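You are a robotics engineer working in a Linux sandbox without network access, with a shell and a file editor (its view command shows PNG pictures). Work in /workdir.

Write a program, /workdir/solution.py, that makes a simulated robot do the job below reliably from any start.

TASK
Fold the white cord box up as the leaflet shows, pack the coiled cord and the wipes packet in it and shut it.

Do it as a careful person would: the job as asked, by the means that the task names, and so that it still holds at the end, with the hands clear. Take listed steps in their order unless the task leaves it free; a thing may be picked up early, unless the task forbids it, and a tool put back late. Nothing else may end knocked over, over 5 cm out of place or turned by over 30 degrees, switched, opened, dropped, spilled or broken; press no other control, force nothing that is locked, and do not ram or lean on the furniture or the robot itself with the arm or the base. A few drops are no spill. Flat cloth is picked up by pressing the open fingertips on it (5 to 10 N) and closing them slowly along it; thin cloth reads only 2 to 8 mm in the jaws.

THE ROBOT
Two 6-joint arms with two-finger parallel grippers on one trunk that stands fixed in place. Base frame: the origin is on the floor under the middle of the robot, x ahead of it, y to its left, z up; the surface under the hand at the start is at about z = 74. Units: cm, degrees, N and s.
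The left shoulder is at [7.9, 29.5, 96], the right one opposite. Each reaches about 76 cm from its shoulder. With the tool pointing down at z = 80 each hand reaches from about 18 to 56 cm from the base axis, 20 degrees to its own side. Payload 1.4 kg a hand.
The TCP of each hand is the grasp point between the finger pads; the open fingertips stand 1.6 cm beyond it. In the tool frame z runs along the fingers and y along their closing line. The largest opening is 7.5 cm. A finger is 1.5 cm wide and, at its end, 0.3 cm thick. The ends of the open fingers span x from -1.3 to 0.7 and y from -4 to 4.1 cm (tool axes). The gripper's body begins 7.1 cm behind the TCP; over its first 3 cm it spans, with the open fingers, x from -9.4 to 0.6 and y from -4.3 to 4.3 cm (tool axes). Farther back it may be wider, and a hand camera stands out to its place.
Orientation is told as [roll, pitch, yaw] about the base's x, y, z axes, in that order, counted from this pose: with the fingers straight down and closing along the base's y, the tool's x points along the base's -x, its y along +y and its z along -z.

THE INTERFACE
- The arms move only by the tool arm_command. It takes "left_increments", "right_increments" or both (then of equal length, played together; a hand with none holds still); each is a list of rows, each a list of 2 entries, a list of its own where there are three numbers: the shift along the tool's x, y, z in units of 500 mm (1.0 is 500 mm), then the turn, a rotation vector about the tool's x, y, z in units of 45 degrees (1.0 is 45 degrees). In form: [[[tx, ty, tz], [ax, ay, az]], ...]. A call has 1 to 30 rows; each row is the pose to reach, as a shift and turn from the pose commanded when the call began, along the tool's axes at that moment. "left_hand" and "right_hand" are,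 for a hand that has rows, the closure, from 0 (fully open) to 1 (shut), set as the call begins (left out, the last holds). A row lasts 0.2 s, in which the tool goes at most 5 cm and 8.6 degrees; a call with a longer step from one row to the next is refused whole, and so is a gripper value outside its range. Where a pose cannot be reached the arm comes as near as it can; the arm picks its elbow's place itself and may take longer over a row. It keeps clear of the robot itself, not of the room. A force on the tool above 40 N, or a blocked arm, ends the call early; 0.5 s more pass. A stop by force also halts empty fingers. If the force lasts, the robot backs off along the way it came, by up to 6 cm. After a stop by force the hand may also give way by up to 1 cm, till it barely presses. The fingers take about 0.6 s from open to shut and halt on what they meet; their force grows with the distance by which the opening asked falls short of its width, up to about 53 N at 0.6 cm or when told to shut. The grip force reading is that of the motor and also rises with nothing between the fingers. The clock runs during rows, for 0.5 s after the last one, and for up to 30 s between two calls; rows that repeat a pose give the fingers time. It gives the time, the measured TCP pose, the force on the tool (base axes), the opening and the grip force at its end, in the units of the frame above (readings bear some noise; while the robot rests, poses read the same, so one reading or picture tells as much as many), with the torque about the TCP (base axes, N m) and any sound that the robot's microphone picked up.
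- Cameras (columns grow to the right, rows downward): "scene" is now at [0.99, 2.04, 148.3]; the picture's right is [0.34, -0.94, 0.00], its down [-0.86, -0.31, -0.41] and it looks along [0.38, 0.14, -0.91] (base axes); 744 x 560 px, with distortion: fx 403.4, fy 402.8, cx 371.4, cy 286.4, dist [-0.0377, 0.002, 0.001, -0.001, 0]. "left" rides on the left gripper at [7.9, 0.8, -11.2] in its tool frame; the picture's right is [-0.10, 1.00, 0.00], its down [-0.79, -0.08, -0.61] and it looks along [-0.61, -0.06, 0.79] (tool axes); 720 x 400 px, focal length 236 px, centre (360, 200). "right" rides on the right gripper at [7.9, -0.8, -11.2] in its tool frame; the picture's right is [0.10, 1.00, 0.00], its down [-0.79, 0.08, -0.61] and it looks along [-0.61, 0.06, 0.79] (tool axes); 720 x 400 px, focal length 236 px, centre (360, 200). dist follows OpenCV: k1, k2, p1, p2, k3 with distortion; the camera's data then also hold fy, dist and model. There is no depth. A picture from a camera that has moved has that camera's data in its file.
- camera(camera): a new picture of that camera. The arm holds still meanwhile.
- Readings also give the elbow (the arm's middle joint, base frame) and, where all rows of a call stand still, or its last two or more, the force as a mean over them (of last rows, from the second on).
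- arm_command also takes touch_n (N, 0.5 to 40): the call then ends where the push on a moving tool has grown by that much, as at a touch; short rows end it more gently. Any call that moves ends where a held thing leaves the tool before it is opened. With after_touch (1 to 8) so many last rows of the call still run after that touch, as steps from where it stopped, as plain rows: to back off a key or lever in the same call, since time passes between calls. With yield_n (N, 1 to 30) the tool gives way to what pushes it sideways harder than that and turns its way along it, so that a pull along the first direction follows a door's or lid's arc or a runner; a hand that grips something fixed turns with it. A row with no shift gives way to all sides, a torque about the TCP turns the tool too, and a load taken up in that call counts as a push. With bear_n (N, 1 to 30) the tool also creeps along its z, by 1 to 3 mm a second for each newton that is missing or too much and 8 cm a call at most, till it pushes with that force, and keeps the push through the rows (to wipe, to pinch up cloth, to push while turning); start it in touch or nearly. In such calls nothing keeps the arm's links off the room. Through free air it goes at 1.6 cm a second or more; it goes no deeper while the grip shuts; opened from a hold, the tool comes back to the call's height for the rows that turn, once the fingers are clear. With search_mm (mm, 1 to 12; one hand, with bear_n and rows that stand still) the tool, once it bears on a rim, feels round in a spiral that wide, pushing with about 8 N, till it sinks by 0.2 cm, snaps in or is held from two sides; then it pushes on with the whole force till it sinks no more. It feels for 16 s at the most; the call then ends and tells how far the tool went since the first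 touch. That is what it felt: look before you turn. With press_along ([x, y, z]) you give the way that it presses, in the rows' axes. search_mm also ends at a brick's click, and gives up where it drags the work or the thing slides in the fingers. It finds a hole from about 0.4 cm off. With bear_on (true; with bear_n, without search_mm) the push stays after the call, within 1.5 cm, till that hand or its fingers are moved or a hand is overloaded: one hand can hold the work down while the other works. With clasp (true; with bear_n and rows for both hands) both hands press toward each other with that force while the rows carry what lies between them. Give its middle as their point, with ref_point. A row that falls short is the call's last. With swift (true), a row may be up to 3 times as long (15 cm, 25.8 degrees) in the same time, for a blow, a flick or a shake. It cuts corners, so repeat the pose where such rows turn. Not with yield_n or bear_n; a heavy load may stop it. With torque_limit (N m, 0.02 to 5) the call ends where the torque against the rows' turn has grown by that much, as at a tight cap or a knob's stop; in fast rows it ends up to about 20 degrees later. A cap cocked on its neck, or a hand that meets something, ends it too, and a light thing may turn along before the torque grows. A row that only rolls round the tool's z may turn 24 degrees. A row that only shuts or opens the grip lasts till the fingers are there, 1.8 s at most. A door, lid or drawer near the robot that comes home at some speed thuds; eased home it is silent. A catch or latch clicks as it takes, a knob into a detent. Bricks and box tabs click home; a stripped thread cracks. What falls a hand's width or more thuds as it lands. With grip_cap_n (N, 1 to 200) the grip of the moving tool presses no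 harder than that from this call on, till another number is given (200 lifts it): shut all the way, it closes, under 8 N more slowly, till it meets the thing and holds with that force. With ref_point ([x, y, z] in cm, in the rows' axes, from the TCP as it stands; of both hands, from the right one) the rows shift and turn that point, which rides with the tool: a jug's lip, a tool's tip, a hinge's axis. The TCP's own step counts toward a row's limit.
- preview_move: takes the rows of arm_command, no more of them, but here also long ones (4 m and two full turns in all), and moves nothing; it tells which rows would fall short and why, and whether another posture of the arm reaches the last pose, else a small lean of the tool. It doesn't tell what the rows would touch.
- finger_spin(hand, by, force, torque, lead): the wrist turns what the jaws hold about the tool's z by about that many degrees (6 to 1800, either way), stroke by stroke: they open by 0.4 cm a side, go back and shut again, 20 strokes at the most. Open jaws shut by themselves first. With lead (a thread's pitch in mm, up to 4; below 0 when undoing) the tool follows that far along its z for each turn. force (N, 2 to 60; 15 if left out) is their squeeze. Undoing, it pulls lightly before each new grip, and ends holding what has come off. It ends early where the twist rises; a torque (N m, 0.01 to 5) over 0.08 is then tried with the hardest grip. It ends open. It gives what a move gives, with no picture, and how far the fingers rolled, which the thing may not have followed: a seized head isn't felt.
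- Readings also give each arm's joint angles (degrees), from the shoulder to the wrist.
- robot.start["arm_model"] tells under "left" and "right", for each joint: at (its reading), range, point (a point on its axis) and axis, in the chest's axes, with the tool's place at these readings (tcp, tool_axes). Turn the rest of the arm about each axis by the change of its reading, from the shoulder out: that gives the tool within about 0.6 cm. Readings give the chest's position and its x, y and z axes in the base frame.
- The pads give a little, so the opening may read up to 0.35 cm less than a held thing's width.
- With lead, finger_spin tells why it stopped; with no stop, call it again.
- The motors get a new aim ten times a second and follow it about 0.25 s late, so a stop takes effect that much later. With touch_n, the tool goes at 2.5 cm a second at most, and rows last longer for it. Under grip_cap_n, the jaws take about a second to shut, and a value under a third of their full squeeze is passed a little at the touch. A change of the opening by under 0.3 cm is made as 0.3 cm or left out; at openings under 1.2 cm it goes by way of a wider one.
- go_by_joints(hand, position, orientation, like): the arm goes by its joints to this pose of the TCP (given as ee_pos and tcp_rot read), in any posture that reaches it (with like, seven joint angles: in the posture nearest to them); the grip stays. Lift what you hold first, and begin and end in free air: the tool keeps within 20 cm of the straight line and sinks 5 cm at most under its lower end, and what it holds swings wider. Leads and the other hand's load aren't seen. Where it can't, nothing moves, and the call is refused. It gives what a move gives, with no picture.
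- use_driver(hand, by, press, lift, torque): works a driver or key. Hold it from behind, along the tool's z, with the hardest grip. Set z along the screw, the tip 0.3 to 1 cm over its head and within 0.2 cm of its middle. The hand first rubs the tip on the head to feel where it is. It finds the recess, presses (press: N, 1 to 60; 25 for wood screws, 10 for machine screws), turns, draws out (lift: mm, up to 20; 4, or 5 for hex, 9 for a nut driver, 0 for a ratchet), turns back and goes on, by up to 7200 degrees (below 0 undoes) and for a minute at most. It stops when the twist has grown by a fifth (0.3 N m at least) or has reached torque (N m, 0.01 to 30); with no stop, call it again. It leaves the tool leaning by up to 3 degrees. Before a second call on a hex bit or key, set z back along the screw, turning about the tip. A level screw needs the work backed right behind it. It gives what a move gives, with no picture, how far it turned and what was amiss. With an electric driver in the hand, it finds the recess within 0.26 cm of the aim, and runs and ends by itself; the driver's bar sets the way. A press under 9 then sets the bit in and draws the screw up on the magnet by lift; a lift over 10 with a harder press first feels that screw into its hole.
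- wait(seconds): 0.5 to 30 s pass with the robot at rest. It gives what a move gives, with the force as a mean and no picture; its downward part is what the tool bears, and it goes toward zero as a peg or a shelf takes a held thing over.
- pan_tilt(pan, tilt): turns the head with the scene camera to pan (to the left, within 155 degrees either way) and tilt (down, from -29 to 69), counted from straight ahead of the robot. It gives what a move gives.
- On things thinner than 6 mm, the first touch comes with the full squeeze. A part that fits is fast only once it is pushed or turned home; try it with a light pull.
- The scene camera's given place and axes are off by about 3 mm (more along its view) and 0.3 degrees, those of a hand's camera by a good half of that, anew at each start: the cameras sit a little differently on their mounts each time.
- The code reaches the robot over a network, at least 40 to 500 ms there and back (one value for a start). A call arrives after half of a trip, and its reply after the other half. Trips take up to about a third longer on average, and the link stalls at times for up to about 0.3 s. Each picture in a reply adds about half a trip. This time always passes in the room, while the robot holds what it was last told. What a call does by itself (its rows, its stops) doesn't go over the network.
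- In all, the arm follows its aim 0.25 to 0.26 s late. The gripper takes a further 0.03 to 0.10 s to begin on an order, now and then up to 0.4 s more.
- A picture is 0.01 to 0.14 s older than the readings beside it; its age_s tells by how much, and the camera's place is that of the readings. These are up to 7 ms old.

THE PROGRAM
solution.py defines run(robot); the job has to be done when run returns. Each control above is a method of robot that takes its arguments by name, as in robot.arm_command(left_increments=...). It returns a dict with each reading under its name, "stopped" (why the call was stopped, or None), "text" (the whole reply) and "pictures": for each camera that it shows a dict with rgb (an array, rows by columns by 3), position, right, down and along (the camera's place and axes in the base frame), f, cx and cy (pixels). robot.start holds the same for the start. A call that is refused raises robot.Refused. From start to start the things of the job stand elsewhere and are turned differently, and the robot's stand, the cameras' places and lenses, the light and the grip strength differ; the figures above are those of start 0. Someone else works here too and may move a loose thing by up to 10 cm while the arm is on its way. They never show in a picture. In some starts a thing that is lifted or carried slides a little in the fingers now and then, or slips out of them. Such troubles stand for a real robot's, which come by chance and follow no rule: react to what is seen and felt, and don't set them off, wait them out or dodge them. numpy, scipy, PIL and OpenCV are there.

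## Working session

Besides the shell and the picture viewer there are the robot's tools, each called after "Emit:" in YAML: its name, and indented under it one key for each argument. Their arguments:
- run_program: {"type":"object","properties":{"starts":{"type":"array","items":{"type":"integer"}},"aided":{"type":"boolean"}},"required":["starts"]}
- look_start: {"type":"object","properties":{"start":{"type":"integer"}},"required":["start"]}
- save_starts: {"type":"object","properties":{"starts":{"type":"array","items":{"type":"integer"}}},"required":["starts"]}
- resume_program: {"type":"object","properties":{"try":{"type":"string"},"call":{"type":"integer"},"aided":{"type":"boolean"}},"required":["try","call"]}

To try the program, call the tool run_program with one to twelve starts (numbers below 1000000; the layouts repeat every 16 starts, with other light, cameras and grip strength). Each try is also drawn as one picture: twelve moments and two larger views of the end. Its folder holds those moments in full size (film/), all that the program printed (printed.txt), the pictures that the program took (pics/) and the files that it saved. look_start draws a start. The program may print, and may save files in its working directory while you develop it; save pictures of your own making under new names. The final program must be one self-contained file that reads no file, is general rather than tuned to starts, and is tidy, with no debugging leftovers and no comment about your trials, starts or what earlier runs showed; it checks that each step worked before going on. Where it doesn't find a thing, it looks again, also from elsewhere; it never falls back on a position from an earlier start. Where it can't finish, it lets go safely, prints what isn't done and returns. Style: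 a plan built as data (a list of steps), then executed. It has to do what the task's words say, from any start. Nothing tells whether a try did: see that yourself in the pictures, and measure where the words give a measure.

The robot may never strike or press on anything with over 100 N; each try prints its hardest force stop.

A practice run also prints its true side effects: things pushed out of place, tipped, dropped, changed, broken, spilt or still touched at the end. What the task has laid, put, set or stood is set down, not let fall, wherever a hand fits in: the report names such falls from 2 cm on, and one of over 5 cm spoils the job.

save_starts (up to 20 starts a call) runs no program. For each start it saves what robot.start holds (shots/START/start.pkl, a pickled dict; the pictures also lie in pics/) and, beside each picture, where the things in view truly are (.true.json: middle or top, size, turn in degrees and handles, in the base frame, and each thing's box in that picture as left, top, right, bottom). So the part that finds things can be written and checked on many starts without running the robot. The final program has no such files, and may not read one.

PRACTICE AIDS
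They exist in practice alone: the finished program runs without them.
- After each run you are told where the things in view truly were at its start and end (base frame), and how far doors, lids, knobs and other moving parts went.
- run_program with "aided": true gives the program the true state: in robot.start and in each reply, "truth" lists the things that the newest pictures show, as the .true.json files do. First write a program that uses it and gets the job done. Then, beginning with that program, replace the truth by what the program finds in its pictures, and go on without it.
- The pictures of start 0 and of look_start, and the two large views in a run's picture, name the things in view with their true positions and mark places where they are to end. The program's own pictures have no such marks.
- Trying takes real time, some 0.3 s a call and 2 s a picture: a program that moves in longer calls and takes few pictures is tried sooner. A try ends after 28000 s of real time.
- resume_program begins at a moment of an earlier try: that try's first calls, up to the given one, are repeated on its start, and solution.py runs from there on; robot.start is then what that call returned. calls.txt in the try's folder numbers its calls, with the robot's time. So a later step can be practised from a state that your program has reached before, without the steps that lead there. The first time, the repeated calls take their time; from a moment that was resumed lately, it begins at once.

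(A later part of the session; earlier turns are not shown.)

```bash
cd /workdir; cat src/g_fold.py
```

```text
# ---------------------------------------------------------------- folding

SIDE_UPRIGHT = 86                           # degrees, of a side while it is pinched
CREASING = 12                               # seconds for which a fold is held, so that it takes a set
ROLLED = {"left side": 89, "right side": 89, "front wall": 89, "wall top": 82, "inner wall": 97}
ROLL = ("front wall", "wall top", "inner wall")
LID = ("back wall", "lid", "lid flap")


class Folder(Hands):
    """The leaflet's steps. Card springs back, so each fold is taken well past its final angle."""

    def fold_side(self, side):
        name, other = side + " side", OTHER[side]
        self.guesses = [{name: 0}, {name: 40}, {name: 80}]
        if self.angles.get(name, 0) < 25:
            self.hold(other, *((4.0, 7.9, lean(), 13, 3) if other + " side" in self.angles else (4.5, 12.8, lean(-10), 14)))
            self.pry_side(side)
            self.hold_at_once(other, 0, 2, lean(-20), 20)
        else:
            self.hold(other, 0, 2, lean(-20), 20)
            self.go(side, ((0, 16, 8), lean(-30)), ((0, 15, 1.2), lean(-55)), grips={side: 0})

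        def at(angle, force):
            v, w = polar(3.3, angle) + polar(0.45, angle - 90)
            return (0, 8.42 + v, max(0.15 + w, 0.3)), lean(-55 + angle / 15), (0, *polar(force, angle + 90))
        self.go(side, *[at(angle, 5) for angle in steps(15, 145, 10)], step=0.6)
        self.rig.wait(CREASING)
        self.go(side, *[at(angle, 0) for angle in steps(135, 55, 10)], step=0.8)
        self.confirm(name, 66, 96)

    def pry_side(self, side):
        """Lift the side's cut edge by friction, and turn a fingertip in under it."""
        u, v, push, slant = 4.0, 13.1, (0, -8, 0), turn((0, 0, 1), -20)

        def corner(tip, rotation, push=NO_PUSH):
            return tip, rotation, push, FAR_CORNER
        self.go(side, corner((u, v + 1.5, 7), slant @ DOWN), corner((u, v + 1, 2), slant @ DOWN), grips={side: 0})
        self.rig.settle(side)
        self.go(side, corner((u, v + 0.6, 0), slant @ DOWN, (0, 0, -2)), corner((u, v, 0), slant @ DOWN, (0, -8, -2)),
                corner((u, v, 2), slant @ DOWN, push), step=0.4)
        self.go(side, *[corner((u, v, 2), rotation, push) for rotation in (
            slant @ lean(0, -30), slant @ lean(-36, -30), lean(-36, -30), lean(-50, -30))], swing=3)
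        self.go(side, corner((u - 2, v - 0.5, 1.8), lean(-56, -25), (0, -6, 0)),
                corner((u - 5, v - 1.5, 1.3), lean(-60, -10), (0, -4, 0)),
                ((0, v - 2.3, 1.0), lean(-60), (0, -3, 0)), ((1, v - 2.3, 1.0), lean(-60)), step=0.4, swing=3)

    def fold_ear(self, wall, end):
        name, ahead, outward = "%s %s ear" % (wall, end), 1 if end == "back" else -1, SIGN[wall]
        side, flipped = wall if end == "back" else "right", name == "right front ear"

        def at(angle, hand_angle=0):
            """The tool pose that pinches the ear from above. Flipped, the fingers' sloping edges face its hinge."""
            hand_angle = max(angle, hand_angle)
            axes, panel = (self.box @ panel_poses({wall + " side": SIDE_UPRIGHT, name: a})[name] for a in (hand_angle, angle))
            radial, upward = ahead * axes[:3, 0], outward * axes[:3, 1]
            tilt = 5 if flipped else np.interp(hand_angle, (100, 160), (0, 15))
            rotation = np.c_[-radial, np.cross(upward, radial), -upward] @ turn((0, 1, 0), tilt) @ turn((0, 0, 1), 180 * flipped)
            return finger_pose(apply(panel, (ahead * 10.1, outward * (10.7 if flipped else 10.1), CARD / 2)), rotation)
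        now = self.measure(name) if name in self.angles else 0
        self.hold(OTHER[side], *((16, 6.5, lean(-25)) if end == "back" else (0, 15, lean(-20))), 16)
        first = self.first_reachable(side, now + np.arange(0, 60, 3), lambda a: (up(6) @ at(now, a), at(now, a), at(a)))
        self.follow(side, [self.within_reach(side, up(6) @ at(60)), up(6) @ at(now, first)], grips={side: 5}, step=4, swing=8)
        self.follow(side, [at(now, first)])
        self.rig.settle(side)
        self.follow(side, [at(first)], grips={side: 0}, step=0.4, rest=3, grip_cap_n=200)
        self.rig.grip(side, 0)
        self.angles[name] = now
        self.check_pinch(side, name)
        self.follow(side, [at(angle) for angle in steps(first, 120, 8)])
        last = self.first_reachable(side, range(165, 120, -3), lambda a: [at(a)])
        self.follow(side, [at(angle) for angle in steps(120, last, 8)], rest=10)
        self.check_pinch(side, name)
        self.follow(side, [at(angle) for angle in steps(last, 93 if end == "back" else 84, 8)])
        self.rig.grip(side, 2.5)
        self.angles[name] = 91
        self.confirm(name, 78, 102)

    def side_grip(self, u, flipped=False):
        """The tool's pose, in the box frame, that pinches the standing right side."""
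        panel = panel_poses({"right side": SIDE_UPRIGHT})["right side"]
        along, upward = panel[:3, 0], -panel[:3, 1]
        rotation = np.c_[-along, np.cross(upward, along), -upward] @ turn((0, 0, 1), 180 * flipped) @ turn((0, 1, 0), -15)
        return finger_pose(apply(panel, (u, -10.4, CARD / 2)), rotation)

    def front_grip(self, height=2.0):
        """The same for the rolled front wall."""
        return finger_pose((-5.95, 0, height), lean(0, 0, -90))

    def reach_under_front(self):
        """Tip the tray by its far side, so that a fingertip can slip under the flat front wall."""
        self.go("right", ((2, 19, 8), lean(-30)), ((2, 19, 2.5), lean(-52)), grips={"right": 0})
        grip = self.side_grip(2.0, flipped=True)
        self.take_wall("left", grip, 3.5, 200)
        tilts = [self.box @ hinge_pose(np.array([0, 8.42, 0]), (1, 0, 0), -angle) @ grip for angle in steps(0, 16, 4)]
        self.follow("left", [self.within_reach("left", tilt) for tilt in tilts])
        self.go("right", ((2, 17, 1.0), lean(-52)), ((2, 14, 1.0), lean(-52)), step=1.0)
        self.follow("left", [self.within_reach("left", tilt) for tilt in tilts[:0:-1]])
        self.rig.grip("left", 3)

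    def roll_front_wall(self):
        """Ends with the right hand's fingers astride the rolled wall."""
        side = "right"

        def rising(angle):
            y, w = polar(8.6, angle) + polar(0.4, angle - 90)
            return (0, 6.27 + y, 0.15 + w), lean(np.interp(angle, (15, 60, 85), (-50, -32, -5))), (0, *polar(2, angle + 90))

        def rolling(*angles):
            """The leading fingertip on the inner wall, and an opening at which the other one clears the front wall."""
            u, _, w = apply(panel_poses(dict(zip(ROLL, angles)))["inner wall"], (-15.1, 0, -0.1))
            opening = 6.75 + u if angles[2] > 20 else 5.8
            return self.spot(side, (0, -u, w - 0.3 * min(1, angles[2] / 12)), lean(-3), NO_PUSH, (0, -opening / 2 - 0.1, 0)).pose, opening

        def press(limit, *states):
            for state in states:
                self.rig.press_to(side, *rolling(*state), limit=limit, within=0.3)
        if self.angles.get("front wall", 0) < 25:
            self.reach_under_front()
            self.hold_at_once("left", -1.5, 0.2, lean(-32), 20)
            expect(self.measure("front wall") > 3, "the fingertip is not under the front wall")
            self.go(side, *[rising(angle) for angle in steps(15, 83, 8)], step=0.8)
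            self.rig.move({side: [Spot(rolling(82, 5, 5)[0], self.rig.arms[side].push)]}, {side: 5.8}, step=0.8)
            press(10, (92, 15, 10), (93, 30, 12))
        else:
            self.hold("left", -1.5, 0.2, lean(-32), 20)
            self.go(side, ((0, 17, 12), lean(-3)), ((0, 17, 7.3), lean(-3)), grips={side: 5.8})
        press(10, (94, 44, 12), (94, 58, 12))
        # The wall pushes the ears in and wedges between them. Drawing it out frees them, and creases its top.
        for _ in range(3):
            press(10, (86, 72, 12), (76, 84, 12), (66, 94, 12), (56, 104, 12))
            self.rig.wait(CREASING)
            self.follow(side, [rolling(*state)[0] for state in ((58, 85, 8), (62, 58, 3), (72, 56, 3), (80, 56, 3))], step=0.6)
            press(18, (83, 66, 8), (83, 80, 12), (84, 92, 14), (86, 92, 26), (87, 92, 40), (88, 92, 54), (88, 92, 66))
            self.rig.wait(2)
            if self.rig.tip_error(side)[2] < 0.8:
                break
        expect(self.rig.tip_error(side)[2] < 0.8, "the inner wall does not go down")
        self.ease(side)
        self.withdraw("left", 8)
        self.aside("left")
        for opening in (2.1, 1.4):
            self.rig.press_to(side, self.spot(side, (0, 6.45 - opening / 2, 1.7), lean()).pose, opening, limit=6, within=0.3)

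    def click_tabs(self):
        """Stroke down the rolled wall in a light pinch, which draws its tabs over their slots and into them."""
        side, high, low = "right", self.box @ self.front_grip(2.0), self.box @ self.front_grip(1.1)
        for _ in range(8):
            self.follow(side, [high])
            if self.rig.grip(side, 0, grip_cap_n=10) > 1:
                self.rig.grip(side, 0, grip_cap_n=200)
            self.rig.move({side: [Spot(high, (0, 0, -8)), Spot(low, (0, 0, -18))]}, {side: 0}, step=0.3, rest=2, grip_cap_n=10)
            self.ease(side)
            self.rig.grip(side, 2, grip_cap_n=200)
            if self.rig.clicks >= 2:
                break
        self.rig.grip(side, 4)
        expect(self.rig.clicks >= 2, "the tabs have not clicked")

    def close_front(self):
        self.guesses = [dict(zip(ROLL, angles)) for angles in ((0, 0, 0), (10, 5, 4), (50, 0, 0), (56, 30, 2), (56, 58, 2))] + [ROLLED]
        if self.rig.clicks < 2:
            if self.angles.get("front wall", 0) < 83:
                self.roll_front_wall()
            else:
                self.take_wall("right", self.front_grip(), 4, 10)
            self.click_tabs()
        self.angles.update(ROLLED)
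        self.aside()

    def push_ear_in(self, wall):
        """A back ear that stands out over the back wall's crease would jam the wall."""
        side, x, rotation = "left", -4 * SIGN[wall], lean(-20, 0, 40)
        self.hold("right", -1.5, -0.8, lean(-28), 20)
        self.go(side, ((x, 9, 8), rotation), ((x, 9, 2), rotation), grips={side: 0})
        self.go(side, ((x, 3.3, 2), rotation), step=0.6, rest=5)
        self.go(side, ((x, 8, 2), rotation), step=0.6)
        self.angles[wall + " back ear"] = 88
        self.aside()
        self.locate()

    def raise_lid(self):
        side, grip = "left", self.front_grip()
        self.guesses = [{"back wall": angle, "lid": 0} for angle in (0, 20, 32, 44)] + [{"back wall": 5, "lid": 4}]
        for wall in HANDS * 2:
            if self.angles[wall + " back ear"] < 83 and self.angles.get("back wall", 0) < 10:
                self.push_ear_in(wall)
        self.go(side, ((0, 30, 8), lean(-30)), ((0, 29, 2.5), lean(-50)), grips={side: 0})
        if self.angles.get("back wall", 0) < 10:
            self.take_wall("right", grip, 4, 20)
            tilts = [self.box @ hinge_pose(np.array([-6.4, 0, 0]), (0, 1, 0), -angle) @ grip for angle in steps(0, 10, 3)]
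            self.follow("right", tilts)
            self.go(side, ((0, 27, 1.0), lean(-50)), ((0, 24, 1.0), lean(-50)), step=1.0)
            self.follow("right", tilts[:0:-1])
            self.rig.grip("right", 3.5, grip_cap_n=200)
        self.hold_at_once("right", -1.5, -1, lean(-20), 20)

        def rising(angle, force):
            y, w = polar(17.6, angle) + polar(0.4, angle - 90)
            return (0, 6.23 + y, 0.15 + w), lean(np.interp(angle, (10, 60, 95), (-50, -45, -35))), (0, *polar(force, angle + 90))
        self.go(side, *[rising(angle, 1.5) for angle in steps(8, 97, 5)], step=1.2)
        self.rig.wait(CREASING)
        self.go(side, *[rising(angle, 0) for angle in steps(92, 38, 5)], step=1.2)
        self.go(side, ((0, 26, 12), lean(-45)))
        self.confirm("back wall", 33, 60)

    def fold_wing(self, wall):
        side, name, outward = "left", wall + " lid wing", SIGN[wall]
        now = self.measure(name) if name in self.angles else 0
        self.hold("right", -1.5, -0.8, lean(-28), 20)
        rest, lid = self.angles["back wall"], self.angles.get("lid", 0)

        def at(angle, back_wall=65, hand_angle=0):
            """The tool pose that pinches the wing from the lid's free edge."""
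            hand_angle = max(angle, hand_angle)
            axes, panel = (self.box @ panel_poses({"back wall": back_wall, "lid": lid, name: a})[name] for a in (hand_angle, angle))
            radial, upward = outward * axes[:3, 1], axes[:3, 0]
            rotation = np.c_[-radial, np.cross(upward, radial), -upward] @ turn((0, 1, 0), np.interp(hand_angle, (100, 160), (0, 12)))
            return finger_pose(apply(panel, (18.6, outward * 10.4, CARD / 2)), rotation)
        first = self.first_reachable(side, now + np.arange(0, 60, 3),
                                     lambda a: (at(now, rest, a) @ back(7), at(now, rest, a), at(a, rest)))
        self.follow(side, [at(now, rest, 70) @ back(9), at(now, rest, first) @ back(7)], grips={side: 6.5})
        for distance in (4, 2, 0):
            self.follow(side, [at(now, rest, first) @ back(distance)], step=1)
            self.rig.settle(side, within=0.3)
        self.follow(side, [at(first, rest)], grips={side: 0}, step=0.4, rest=3, grip_cap_n=200)
        self.rig.grip(side, 0)
        self.angles[name] = now
        self.check_pinch(side, name)
        self.follow(side, [at(angle, np.interp(angle, (first, max(first, 90)), (rest, 65))) for angle in steps(first, 120, 8)])
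        last = self.first_reachable(side, range(156, 120, -3), lambda a: [at(a)])
        self.follow(side, [at(angle) for angle in steps(120, last, 8)])
        self.rig.wait(CREASING)
        self.check_pinch(side, name)
        self.follow(side, [at(angle, np.interp(angle, (90, last), (rest, 65))) for angle in steps(last, 90, 8)])
        self.rig.grip(side, 3)
        self.withdraw(side, 8)
        self.angles[name] = 88
        self.confirm(name, 82, 104)

    def fold_flap(self):
        """The flap is creased only lightly: its spring against the front wall is what keeps the lid shut."""
        side, name = "left", "lid flap"
        self.hold("right", -1.5, -0.8, lean(-28), 20)
        rest, now = self.angles["back wall"], self.angles.get(name, 0)

        def at(angle, back_wall):
            panel = self.box @ panel_poses({"back wall": back_wall, name: angle})[name]
            upward, across = panel[:3, 0], panel[:3, 1]
            return finger_pose(apply(panel, (23.9, 0, CARD / 2)), np.c_[across, np.cross(across, upward), -upward])
        self.follow(side, [self.within_reach(side, at(30, rest) @ back(8)), at(now, rest) @ back(5), at(now, rest)], grips={side: 5})
        self.rig.settle(side)
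        self.rig.grip(side, 0, grip_cap_n=200)
        self.check_pinch(side, name)
        self.angles[name] = 30
        lowered = self.first_reachable(side, range(26, 8, -2), lambda back_wall: [at(102, back_wall + 2)])
        self.follow(side, [at(40, 40), at(80, 32), at(102, lowered)], step=1, swing=4, rest=5)
        self.check_pinch(side, name)
        self.follow(side, [at(80, 32), at(58, rest)], step=1, swing=4)
        self.rig.grip(side, 3)
        self.withdraw(side, 5)
        self.angles[name] = 55
        self.confirm("back wall", 30, 60)

    def tuck_flap(self):
        """Bring the lid down between the open fingers, which bend the flap in behind the front wall."""
        side = "left"
        self.approach({"right": [self.grip_at("right", (-3.5, 7, 9), lean(-58))]}, 0)
        self.go("right", ((-3.5, 5.85, 6), lean(-58)))
        self.rig.settle("right", within=0.15)
        self.go("right", ((-3.5, 5.85, 5.1), lean(-58)), ((-3.5, 5.85, 5.1), lean(-58), (0, 0, -8)), step=0.4)
        rest = np.array([self.angles.get(name, 0) for name in LID])

        def at(angles, on_flap=3.1, on_lid=2.9, gap=-0.35):
            """The pose and the opening that put a fingertip this far from the flap's crease on either side of it."""
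            poses = panel_poses(dict(zip(LID, np.maximum(angles, rest))))
            leading = apply(poses["lid flap"], (22.5 + on_flap, 0, -gap))
            across = apply(poses["lid"], (22.5 - on_lid, 0, 0)) - leading
            roll, opening = max(-50, np.degrees(np.arctan2(across[2], across[0]))), np.linalg.norm(across)
            return self.spot(side, (0, leading[0], leading[2]), lean(roll), NO_PUSH, (0, -opening / 2, 0)).pose, opening

        def lowering(angle, roll, opening):
            """The trailing fingertip on the lid, and the leading one over the front wall."""
            u, _, w = apply(panel_poses({"back wall": 87, "lid": angle})["lid"], (17.3, 0, 0))
            return self.spot(side, (0, u, w), lean(roll), NO_PUSH, (0, opening / 2, 0)).pose, opening
        self.follow(side, [at(rest, 1.6, gap=gap)[0] for gap in (2.2, 1)], grips={side: 4.2})
        self.rig.settle(side, within=0.3)
        self.follow(side, [at((angle, 0, 0), 1.6)[0] for angle in steps(rest[0], 76, 8)], step=0.8)
        for state in (((88, 7, 58), 1.6), ((90, 16, 62), 1.7), ((90, 18, 70),), ((90, 20, 86),), ((90, 26, 100),), ((90, 36, 104),),
                      ((90, 48, 106), 3.1, 3.2), ((89, 56, 110), 3.1, 3.5), ((88, 64, 112), 3.1, 4.1),
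                      ((87, 70, 112), 3.1, 4.7), ((87, 75, 108), 3.1, 5.4)):
            self.rig.press_to(side, *at(*state), limit=10, within=0.25)
        for state in ((79, 9, 5.8), (84, 2, 6.2), (89, -5, 6.6)):
            self.rig.press_to(side, *lowering(*state), limit=12, within=0.25)
        self.withdraw("right", 8)
        self.aside("right")
        self.aside()
        self.locate()
        expect(self.angles["back wall"] + self.angles["lid"] > 160, "the flap has not gone in")

    def shut_lid(self):
        side = "left"
        self.guesses = [dict(zip(LID, angles)) for angles in ((88, 93, 86), (87, 87, 90), (86, 81, 93), *product((45, 55), (0, 20, 45), (60,)))]
        if self.angles["back wall"] + self.angles.get("lid", 0) < 150:
            self.tuck_flap()
        self.go(side, ((0, -2.5, 9), lean(-10)), grips={side: 0})
        self.rig.settle(side)
        for height in (6.5, 5.6, 4.8):
            self.rig.press_to(side, self.spot(side, (0, -2.8, height), lean(-10)).pose, 0, limit=12, within=0.15)
        self.rig.wait(CREASING)
        self.aside()
        self.rig.wait(3)
        self.locate()
        expect(self.angles["back wall"] + self.angles["lid"] > 174, "the lid stands open")
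```

```bash
cd /workdir; cat src/h_pack.py src/i_plan.py src/x_dev.py
```

```text
# ---------------------------------------------------------------- carrying and packing

SIGHTS = (((2, 6, 10), (0, 0, 0)), ((6, 10, 5), (-35, 0, 0)), ((-2, 9, 4.5), (-25, -10, -40)),
          ((2, 2, 4.5), (-20, 0, 30)), ((-2, 3, 4.5), (-10, -15, 0)), ((8, 6, 4.5), (-10, -20, -20)))
STEEP_SIGHTS = (((-1, 12, 6), (-55, 0, 0)), ((-3, 6, 4), (0, 0, 45)), ((1, 7, 4), (0, 0, -90)), ((1, 5, 4), (0, 0, -150)))
CLASPS = (4.0, -4.5)                        # where along its sides the flat blank may be clasped


class Thing:
    """What goes in the box: which hand takes it, where and how (in its own frame), and its place in the box."""

    def __init__(self, side, tip, pitch, opening, width, leeway, half_size, shows, parking, packed):
        self.side, self.tip, self.pitch = side, tip, pitch
        self.opening, self.width, self.leeway = opening, width, leeway      # to take it, holding it, and more to leave it
        self.footprint = np.array([(x, y, 0) for x in (-1, 0, 1) for y in (-1, 0, 1)]) * (*half_size, 0)
        self.shows = shows                                                  # square cm of its colour, at the least
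        self.parking, self.packed = parking, packed


THINGS = {
    "cord": Thing("left", (0, -CORD_RADIUS, 0.3), 0, 4.0, CORD_WALL, 1.0, (4.2, 4.2), 15, (47, 42), flat_pose(0.6, -2.9, 180, CARD)),
    "wipes": Thing("right", (0, 0, 0.45), -10, 6.5, WIPES_SIZE[1], 0.5, (3.5, 3.3), 2, (52, -22),
                   pose((-0.3, 5.0, 2 * CARD), turn((1, 0, 0), 9))),
}
CORD_LIMIT = -3.25                          # with its middle any nearer to the right side, the cord lies under the lid's wing


def working_places(table):
    """Where the box stands for each stage, so that it is on the mat and both hands reach it."""
    x = max(34, table.near + 7)
    return {"flat": flat_pose(np.clip(33, table.near + 4, table.far - 28), max(0, table.right + 21), 0, TABLE_Z),
            "sideways": flat_pose(x, -1, 90, TABLE_Z),
            "farther out": flat_pose(max(x, 43.5), -8, 97, TABLE_Z),
            "packing": flat_pose(x, 3.85 + 0.3 * (x - 34), 90 - 1.3 * (x - 34), TABLE_Z)}


class Job(Folder):
    """Lays out the work, moves the box between its working places, and packs it."""

    def __init__(self, robot):
        super().__init__(robot)
        self.table = None
        self.places = {}
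        self.loose = list(THINGS)
        self.taken_from = None              # (hand, tool pose) while the cord or the wipes are held

    def survey(self):
        self.rig.move({side: [Spot(ASIDE[side])] for side in HANDS}, step=4)
        self.locate()
        self.rig.camera_lift += camera_lift(self.view, self.box)
        self.locate()
        self.table = Table(self.view, self.box)
        self.places = working_places(self.table)
        for name in THINGS:
            self.find(name)

    def sight_hand(self, side, sights):
        """The arm's readings are some degrees off: learn by how much from the hand's pictures of the flat blank."""
        self.locate()
        before, arm = self.box, self.rig.arms[side]
        frame = flat_pose(*np.clip(self.box[:2, 3], (35, -3), (41, 6)), 0, TABLE_Z) @ mirror(side)
        known, served = len(arm.sightings), 0
        for tip, angles in sights:
            tool = self.leant(side, frame @ finger_pose(tip, rpy(*angles)) @ mirror(side), 20)
            if tool is not None:
                self.follow(side, [tool], grips={side: 7.5}, step=4, swing=8)
                served += self.rig.sight(side, self.box, {})
        self.aside()
        self.locate()
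        if not close_to(before, self.box, 0.2, 0.5):
            del arm.sightings[known:]
            raise Failure("the blank has been moved")
        expect(served >= len(sights) - 2, "the %s hand's camera does not make out the blank" % side)

    # ------------------------------------------------------------ the box

    def arrange(self, place):
        """See that the box stands at a working place, with nothing lying in the way of the work to come."""
        goal = self.places[place]
        for _ in range(7):
            self.locate()
            if any(self.clear_away(name, place) for name in self.loose):
                continue
            if close_to(self.box, goal, 2.0, 4.5):
                return
            if self.angles.get("right side", 0) < 45:
                self.carry_blank(goal)
            elif self.angles.get("inner wall", 0) < 70:
                self.slide_box(goal, self.side_grip(0), 3.5, 200)
            else:
                self.slide_box(goal, self.front_grip(), 4, 20)
            self.aside()
        raise Failure("the box does not come to its working place")

    def way(self, start, goal):
        """The box's poses from one place to another, kept off the leaflet."""
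        way = between(start, goal, 0.8, 2)
        ends = [max(corners[:, 0].max() for corners in panel_corners(box, self.angles)) for box in [start] + way]
        far = max(self.table.far - 1, ends[0], ends[-1])
        return [pose((min(0, far - end), 0, 0)) @ box for box, end in zip(way, ends[1:])]

    def carry_blank(self, goal):
        """Clasp the flat blank by two opposite edges and carry it as far toward the goal as the hands reach."""
        def grip(side, box, clasp, gap, height):
            twist = -0.4 * SIGN[side] * heading(box)
            return mirror(side) @ finger_pose((clasp, 13.27 + gap, height), lean(-5, 0, twist)) @ mirror(side)

        def fits(box, clasp):
            tools = {side: box @ grip(side, box, clasp, 0, 1.2) for side in HANDS}
            return all(self.leant(side, shift @ tool, 20) is not None for side, tool in tools.items() for shift in (np.eye(4), nearer))

        def clasping(side, box, gap, height):
            """At all heights the hand leans as it must at the lowest."""
            rotation = self.within_reach(side, nearer @ box @ grip(side, box, clasp, 0, 1.2))[:3, :3]
            return self.within_reach(side, finger_pose(apply(box @ grip(side, box, clasp, gap, height), (0, 0, TIP)), rotation))

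        def go(spots, **options):
            """spots: (the blank's pose, gap, height, inward push, downward push)"""
            self.rig.move({side: [Spot(clasping(side, box, gap, height), box[:3, :3] @ (0, -SIGN[side] * inward, -downward))
                                  for box, gap, height, inward, downward in spots] for side in HANDS}, **options)
        nearer = pose((-1.5, 0, -1.5))
        abreast = pose((0, goal[1, 3] - self.box[1, 3], 0)) @ self.box
        ways = self.way(self.box, goal), self.way(self.box, abreast) + self.way(abreast, goal)
        choices = [(clasp, list(takewhile(lambda box: fits(box, clasp), [self.box] + way))) for clasp in CLASPS for way in ways]
        choices = [(clasp, way) for clasp, way in choices if len(way) > 1]
        expect(choices, "the hands cannot clasp the blank where it lies")
        clasp, way = min(choices, key=lambda choice: len(between(choice[1][-1], goal, 0.8, 2)))
        self.approach({side: [grip(side, self.box, clasp, 1, 7)] for side in HANDS}, 0)
        start, end = self.box, way[-1]
        go([(start, 1, 1.5, 0, 0)])
        self.rig.settle(*HANDS)
        go([(start, 0.7, -0.1, 0, 3), (start, 0, -0.1, 8, 3), (start, 0, 1.2, 8, 0)], step=0.4)
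        go([(box, 0, 1.2, 8, 0) for box in way[1:]])
        go([(end, 0, 0.3, 8, 0), (end, 0.3, 0.3, 0, 0), (end, 1, 0.6, 0, 0)], step=0.4)
        self.box = end

    def slide_box(self, goal, grip, opening, force):
        self.take_wall("right", grip, opening, force)
        self.follow("right", [self.within_reach("right", up(0.35) @ box @ grip) for box in [self.box] + self.way(self.box, goal)])
        self.follow("right", [self.within_reach("right", goal @ grip)])
        self.rig.grip("right", opening - 0.5, grip_cap_n=200)
        self.box = goal

    # ------------------------------------------------------------ the cord and the wipes

    def spot_thing(self, name, view, lift=0.0):
        """The thing's pose in a view, turned to suit the hand that takes it; or None."""
        found = find_cord(view, lift) if name == "cord" else find_wipes(view, self.table.cells, lift)
        return found if found is None or -85 < heading(found) < 95 else found @ flat_pose(0, 0, 180)

    def find(self, name):
        """Look in the last picture, then through the hands, then with the head turned."""
        views = chain([self.view], map(self.rig.hand_view, HANDS), map(self.rig.scene_view, HEAD_TURNS[::-1]))
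        found = next((found for found in (self.spot_thing(name, view) for view in views) if found is not None), None)
        expect(found is not None, "the %s cannot be seen" % name)
        return found

    def clear_away(self, name, place):
        """Move a thing out of the space that the card and the hands will sweep. Tells if it had to be moved."""
        thing, lying, boxes = THINGS[name], self.find(name), [self.box]
        for goal in [place] + ["sideways"] * (place == "flat"):
            boxes += self.way(boxes[-1], self.places[goal])
        hands = apply(self.places["flat"], [(-20, 29, 0), (13, 29, 0), (13, -29, 0), (-20, -29, 0)])
        swept = on_map([hands] + [corners for box in boxes[::2] for corners in panel_corners(box, self.angles)])
        bare = find_mat(self.view) | (np.linalg.norm(MAP - lying[:3, 3], axis=2) < 6.5)
        room = np.minimum(distance_to(swept | (MAP[..., 0] < 29)), distance_to(~bare) + 1)
        sites = MAP[np.linalg.norm(MAP[..., :2] - thing.parking, axis=2) < 22]
        sites = sites[np.linalg.norm(sites[:, :2] - self.rig.arms[thing.side].points[0, :2], axis=1) < 49.5]
        clearances = np.minimum(look_up(room, sites[:, None] + thing.footprint).min(axis=1), 3.5)
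        best = np.argmax(clearances - 0.03 * np.linalg.norm(sites[:, :2] - thing.parking, axis=1))
        if look_up(room, apply(lying, thing.footprint)).min() > min(1.5, clearances[best] - 1):
            return False
        grip = self.pick_up(name, lying, 0)
        self.put_down(name, pose(sites[best]) @ grip, thing.opening)
        return True

    def pick_up(self, name, lying, pitch):
        """Gives the tool's pose in the thing's frame."""
        thing = THINGS[name]
        side, grip = thing.side, finger_pose(thing.tip, lean(0, pitch))
        self.come_over(side, lying @ grip, grips={side: thing.opening})
        for _ in range(4):
            self.follow(side, [self.within_reach(side, up(7) @ lying @ grip)], step=3, swing=8)
            before, lying = lying, self.spot_thing(name, self.rig.hand_view(side))
            expect(lying is not None, "the %s no longer lie there" % name)
            if close_to(before, lying @ flat_pose(0, 0, 180), 2, 30):
                lying = lying @ flat_pose(0, 0, 180)
            if close_to(before, lying, 2, 30):
                break
        tool = self.within_reach(side, lying @ grip)
        self.follow(side, [self.within_reach(side, up(3) @ tool)])
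        self.rig.settle(side)
        self.follow(side, [tool], step=1.0)
        self.rig.grip(side, 0, grip_cap_n=12)
        self.check_held(name)
        self.taken_from, self.rig.carrying = (side, tool), True
        self.rise(side, 8)
        return inverse(lying) @ tool

    def check_held(self, name):
        thing = THINGS[name]
        expect(-0.6 < self.rig.arms[thing.side].width - thing.width < 0.6, "the hand does not hold the " + name)

    def put_down(self, name, tool, opening):
        side = THINGS[name].side
        self.come_over(side, tool)
        self.check_held(name)
        self.rig.settle(side)
        self.follow(side, [self.within_reach(side, tool)], step=1.0)
        self.release(side, opening)
        self.aside()

    def release(self, side, opening):
        self.taken_from, self.rig.carrying = None, False
        self.rig.grip(side, opening, grip_cap_n=200)
        self.rise(side)

    def is_packed(self, name):
        """Whether enough of the thing's colour shows over the box's floor, in the last picture or through a hand."""
        floor = on_map(panel_corners(self.box, {})[:1])
        return any(view.from_above(view.teal if name == "cord" else view.bluish, 1.8)[floor].sum() * CELL ** 2 > THINGS[name].shows
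                   for view in chain([self.view], map(self.rig.hand_view, HANDS)))

    def pack(self, name):
        thing = THINGS[name]
        if name in self.loose:
            self.loose.remove(name)
        elif self.is_packed(name):
            return
        grip = self.pick_up(name, self.find(name), thing.pitch)
        self.aside()
        self.check_held(name)
        self.locate()
        self.put_down(name, self.box @ thing.packed @ grip, thing.width + thing.leeway)
        self.locate()
        expect(self.is_packed(name), "the %s did not end in the box" % name)

    def cord_in_box(self):
        """Where the coil's middle lies in the box frame."""
        found = find_cord(self.view, CARD)
        expect(found is not None, "the cord cannot be seen")
        return (inverse(self.box) @ found)[:2, 3]

    def tidy_cord(self):
        """Leave room for the lid's wing: push the coil off the side wall with the shut fingers, from within."""
        u, v = self.cord_in_box()
        if v > CORD_LIMIT:
            return
        side, inner = "left", CORD_RADIUS - CORD_WALL / 2 - 0.6
        first, last = (self.box @ finger_pose((u, at, 0.8), lean(0, 0, 180)) for at in (v + 1, THINGS["cord"].packed[1, 3] + inner + 0.3))
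        self.come_over(side, first, grips={side: 0})
        self.rig.settle(side)
        self.follow(side, [self.within_reach(side, tool) for tool in (first, last)], step=0.6)
        self.rig.settle(side)
        self.aside()
        self.locate()
        expect(self.cord_in_box()[1] > CORD_LIMIT, "the cord lies against the side")

    def let_go(self):
        """After a failed step: put back what is carried, free the fingers, and take the hands aside."""
        self.rig.start_over()
        if self.taken_from:
            side, tool = self.taken_from
            self.rig.carrying = False
            if self.rig.grip(side, 0) > 0.5:
                self.aside(side)
                self.come_over(side, tool)
                self.follow(side, [tool], step=1.0)
            self.release(side, min(7.5, self.rig.arms[side].width + 2))
        for side, arm in self.rig.arms.items():
            if tip_height(self.rig.target[side]) < 21:
                if arm.width > 0.08:
                    self.rig.grip(side, min(7.5, arm.width + 3.5), grip_cap_n=200)
                self.withdraw(side, 7)
        self.aside()

    def go_home(self, side):
        self.rig.go_home(side, ASIDE[side][:3, 3])


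# ---------------------------------------------------------------- the plan

ATTEMPTS = 4
PLAN = [
    # what is done, where the box has to stand for it, how, and with what
    ("find the blank, the cord and the wipes", None, Job.survey),
    ("gauge the left hand", None, Job.sight_hand, "left", SIGHTS),
    ("gauge the right hand", None, Job.sight_hand, "right", SIGHTS),
    ("gauge the left hand in steep poses", "flat", Job.sight_hand, "left", STEEP_SIGHTS),
    ("gauge the right hand in steep poses", "flat", Job.sight_hand, "right", STEEP_SIGHTS),
    ("fold up the right side", "flat", Job.fold_side, "right"),
    ("fold up the left side", "flat", Job.fold_side, "left"),
    ("fold in the right back ear", "flat", Job.fold_ear, "right", "back"),
    ("fold in the left back ear", "flat", Job.fold_ear, "left", "back"),
    ("fold in the left front ear", "sideways", Job.fold_ear, "left", "front"),
    ("fold in the right front ear", "sideways", Job.fold_ear, "right", "front"),
    ("roll the front wall over the ears till its tabs click", "sideways", Job.close_front),
    ("raise the back wall and the lid", "farther out", Job.raise_lid),
    ("fold the lid's right wing", "farther out", Job.fold_wing, "right"),
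    ("fold the lid's left wing", "farther out", Job.fold_wing, "left"),
    ("fold the lid's flap", "farther out", Job.fold_flap),
    ("pack the cord", "packing", Job.pack, "cord"),
    ("pack the wipes", "packing", Job.pack, "wipes"),
    ("leave room for the lid's wings", "packing", Job.tidy_cord),
    ("shut the lid", "packing", Job.shut_lid),
]


def goes_through(job, words, action, *arguments):
    try:
        action(job, *arguments)
        return True
    except (Failure, job.rig.robot.Refused) as failure:
        print("Could not %s: %s." % (words, failure))
        return False


def attempt(job, words, place, action, *arguments):
    """Try a step once. Tells if it worked; if not, the hands have let go and stand aside."""
    if (place is None or goes_through(job, words, Job.arrange, place)) and goes_through(job, words, action, *arguments):
        job.guesses, job.rig.berth = [], BERTH
        return True
    any(goes_through(job, "let go", Job.let_go) for _ in range(ATTEMPTS))
    for side in HANDS:
        goes_through(job, "take the %s hand aside" % side, Job.go_home, side)
    return False


def execute(job, plan):
    for index, step in enumerate(plan):
        if not any(attempt(job, *step) for _ in range(ATTEMPTS)):
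            print("Not done: %s." % "; ".join(words for words, *_ in plan[index:]))
            return
    print("The box is folded, packed and shut.")


def run(robot):
    execute(Job(robot), PLAN)


# ======== DEV
import pickle, time, sys, traceback
np.set_printoptions(precision=2, suppress=True, linewidth=200)
SHORT={'left side':'Ls','right side':'Rs','left front ear':'Lf','right front ear':'Rf','left back ear':'Lb','right back ear':'Rb','front wall':'F','wall top':'T','inner wall':'I','back wall':'B','lid':'D','left lid wing':'Lw','right lid wing':'Rw','lid flap':'P'}
DEV={'job':None,'truth':None,'step':-1,'t0':time.time()}
LOG=open('log.txt','w',buffering=1)
def log(*a): print(*a,file=LOG)
_print=print
def print(*a,**k):
    _print(*a,**k)
    if 'file' not in k: _print('##',*a,file=LOG)
def truth_box(truth):
    T={t['name'][15:]:t for t in truth if t['name'].startswith('white cord box')}
    a=[];b=[]
    for n,p in (('left side',(0,8.42)),('right side',(0,-8.42)),('front wall',(-6.27,0)),('back wall',(6.23,0))):
        if n in T: a.append(p);b.append(T[n]['pivot'][:2])
    a.append((0,0));b.append(T['']['centre'][:2])
    a=np.array(a);b=np.array(b);A=a-a.mean(0);B=b-b.mean(0)
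    yaw=np.degrees(np.arctan2((A[:,0]*B[:,1]-A[:,1]*B[:,0]).sum(),(A*B).sum()))
    c=b.mean(0)-turn((0,0,1),yaw)[:2,:2]@a.mean(0)
    return c[0],c[1],yaw
def told(things=False):
    tr=DEV['truth'];s=''
    if tr:
        T={t['name'][15:]:t for t in tr if t['name'].startswith('white cord box')}
        s+=' '.join('%s%.0f'%(SHORT[n],T[n]['now']) for n in SHORT if n in T and abs(T[n]['now'])>1.5)
        if '' in T: s+=' | %.1f %.1f %.1f y%.1f t%s'%(*T['']['centre'],truth_box(tr)[2],T['']['tilt'])
        if things:
            for t in tr:
                if t['name'] in('coiled cord','wipes packet'): s+=' %s(%.1f %.1f %.1f y%.0f t%s)'%(t['name'][0].upper(),*t['centre'],t['yaw'],t['tilt'])
    return s
def where():
    f=sys._getframe(2);out=[]
    while f:
        if isinstance(f.f_locals.get('self'),Hands) and f.f_code.co_name[0]!='<' and f.f_code.co_name not in('go','follow'): out.append('%s:%d'%(f.f_code.co_name,f.f_lineno))
        f=f.f_back
    return '>'.join(x if i==len(out[:3])-1 or i==0 else x.split(':')[0] for i,x in enumerate(out[:3][::-1]))
class Counted:
    def __init__(s,robot,n=0): s.r=robot;s.n=n;s.start=robot.start;s.Refused=robot.Refused
    def __getattr__(s,k):
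        f=getattr(s.r,k)
        def g(**kw):
            r=f(**kw);s.n+=1
            if r.get('truth'): DEV['truth']=r['truth']
            DEV['sides']=[h for h in HANDS if h+'_increments' in kw];DEV['kind']=k
            for l in re.findall('heard.*',r['text']): log('   SOUND',s.n,l[:100]);DEV.setdefault('sounds',[]).append((s.n,l[7:40]))
            if 'out of reach' in r['text']: log('   SHORT',s.n,r['text'][:1500].replace('\n',' / '),'SENT',{h:a.sent.round(1) for h,a in DEV['job'].rig.arms.items()})
            if r.get('stopped'): log('   STOP',s.n,r['stopped'][:150])
            return r
        return g
_take=Rig.take
def take(self,reply):
    r=_take(self,reply);job=DEV['job']
    if job is not None and job.box is not None and DEV['kind']=='arm_command':
        s='';w=where()
        for h in DEV['sides']:
            a=self.arms[h];F=job.frame@mirror(h);t=np.linalg.inv(F)@a.true_pose()@[0,0,TIP,1];e=F[:3,:3].T@self.tip_error(h);p=F[:3,:3].T@a.push
            s+=' %s(%.1f %.1f %.1f) e(%.1f %.1f %.1f) p(%.0f %.0f %.0f) w%.2f'%(h[0],*t[:3],*e,*p,a.width)
        log(self.robot.n,w,s,'|',told('pack' in w or 'pick' in w or 'put_down' in w))
    return r
Rig.take=take
_locate=Hands.locate
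def locate(self):
    _locate(self)
    log(self.rig.robot.n,'LOC %.1f %.1f y%.1f'%(*self.box[:2,3],heading(self.box)),' '.join('%s%.0f'%(SHORT[n],self.angles[n]) for n in SHORT if n in self.angles),'||',told(True))
Hands.locate=locate
_sight=Rig.sight
def sight(self,side,box,angles):
    a=self.arms[side];g=a.seen_pose(a.q,a.play,a.error);ok=_sight(self,side,box,angles)
    if ok:
        d=inverse(g)@a.sightings[-1][2];e=inverse(a.seen_pose(a.q,a.play,a.error))@a.sightings[-1][2]
        log(self.robot.n,'SIGHT',side,to_rotvec(d[:3,:3]).round(1),d[:3,3].round(2),'after',to_rotvec(e[:3,:3]).round(1),e[:3,3].round(2))
    else: log(self.robot.n,'SIGHT',side,'failed')
    return ok
Rig.sight=sight
_spot=Job.spot_thing
def spot_thing(self,name,view,lift=0.0):
    f=_spot(self,name,view,lift)
    if view is not self.view or f is None or lift: log(self.rig.robot.n,'THING',name,None if f is None else '%.1f %.1f y%.0f'%(*f[:2,3],heading(f)),'||',told(True).split('|')[-1])
    return f
Job.spot_thing=spot_thing
def save(job,index):
    r=job.rig
    st=dict(n=r.robot.n,index=index,arms={s:a.__dict__ for s,a in r.arms.items()},rig={k:v for k,v in r.__dict__.items() if k not in('arms','robot')},
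            job={k:v for k,v in job.__dict__.items() if k not in('rig','view','table')},table=job.table and job.table.__dict__)
    pickle.dump(st,open('ck_%02d.pkl'%index,'wb'))
_attempt=attempt
def attempt(job,*step):
    i=[p[0] for p in PLAN].index(step[0]) if step[0] in [p[0] for p in PLAN] else 99
    log('==== step',i,step[0],'call',job.rig.robot.n,'t %.0f'%(time.time()-DEV['t0']))
    if i>=STOP: raise SystemExit
    ok=_attempt(job,*step)
    log('==== end',i,ok,told(True))
    if ok: save(job,i+1)
    else:
        DEV['fails']=DEV.get('fails',0)+1;print('  at call',job.rig.robot.n,told());save(job,100+i)
        if DEV['fails']>=MAXFAIL: raise SystemExit
    return ok
def run(robot):
    if STATE:
        import base64,zlib
        st=pickle.loads(zlib.decompress(base64.b64decode(STATE)))
        job=Job.__new__(Job);job.__dict__.update(st['job']);job.view=None
        job.table=Table.__new__(Table);job.table.__dict__.update(st['table'])
        rig=job.rig=Rig.__new__(Rig);rig.__dict__.update(st['rig']);rig.robot=Counted(robot,st['n']);rig.arms={}
        for s,d in st['arms'].items():
            rig.arms[s]=Arm.__new__(Arm);rig.arms[s].__dict__.update(d)
        first=st['index']%100;job.places=working_places(job.table)
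    else: job=Job(Counted(robot));first=0
    DEV['job']=job
    try:
        if 'exp' in globals(): exp(job,first)
        else: execute(job,PLAN[first:])
    except SystemExit: pass
    except Exception: print(traceback.format_exc()[-900:])
    print('calls',job.rig.robot.n,told(True),DEV.get('sounds'))
```

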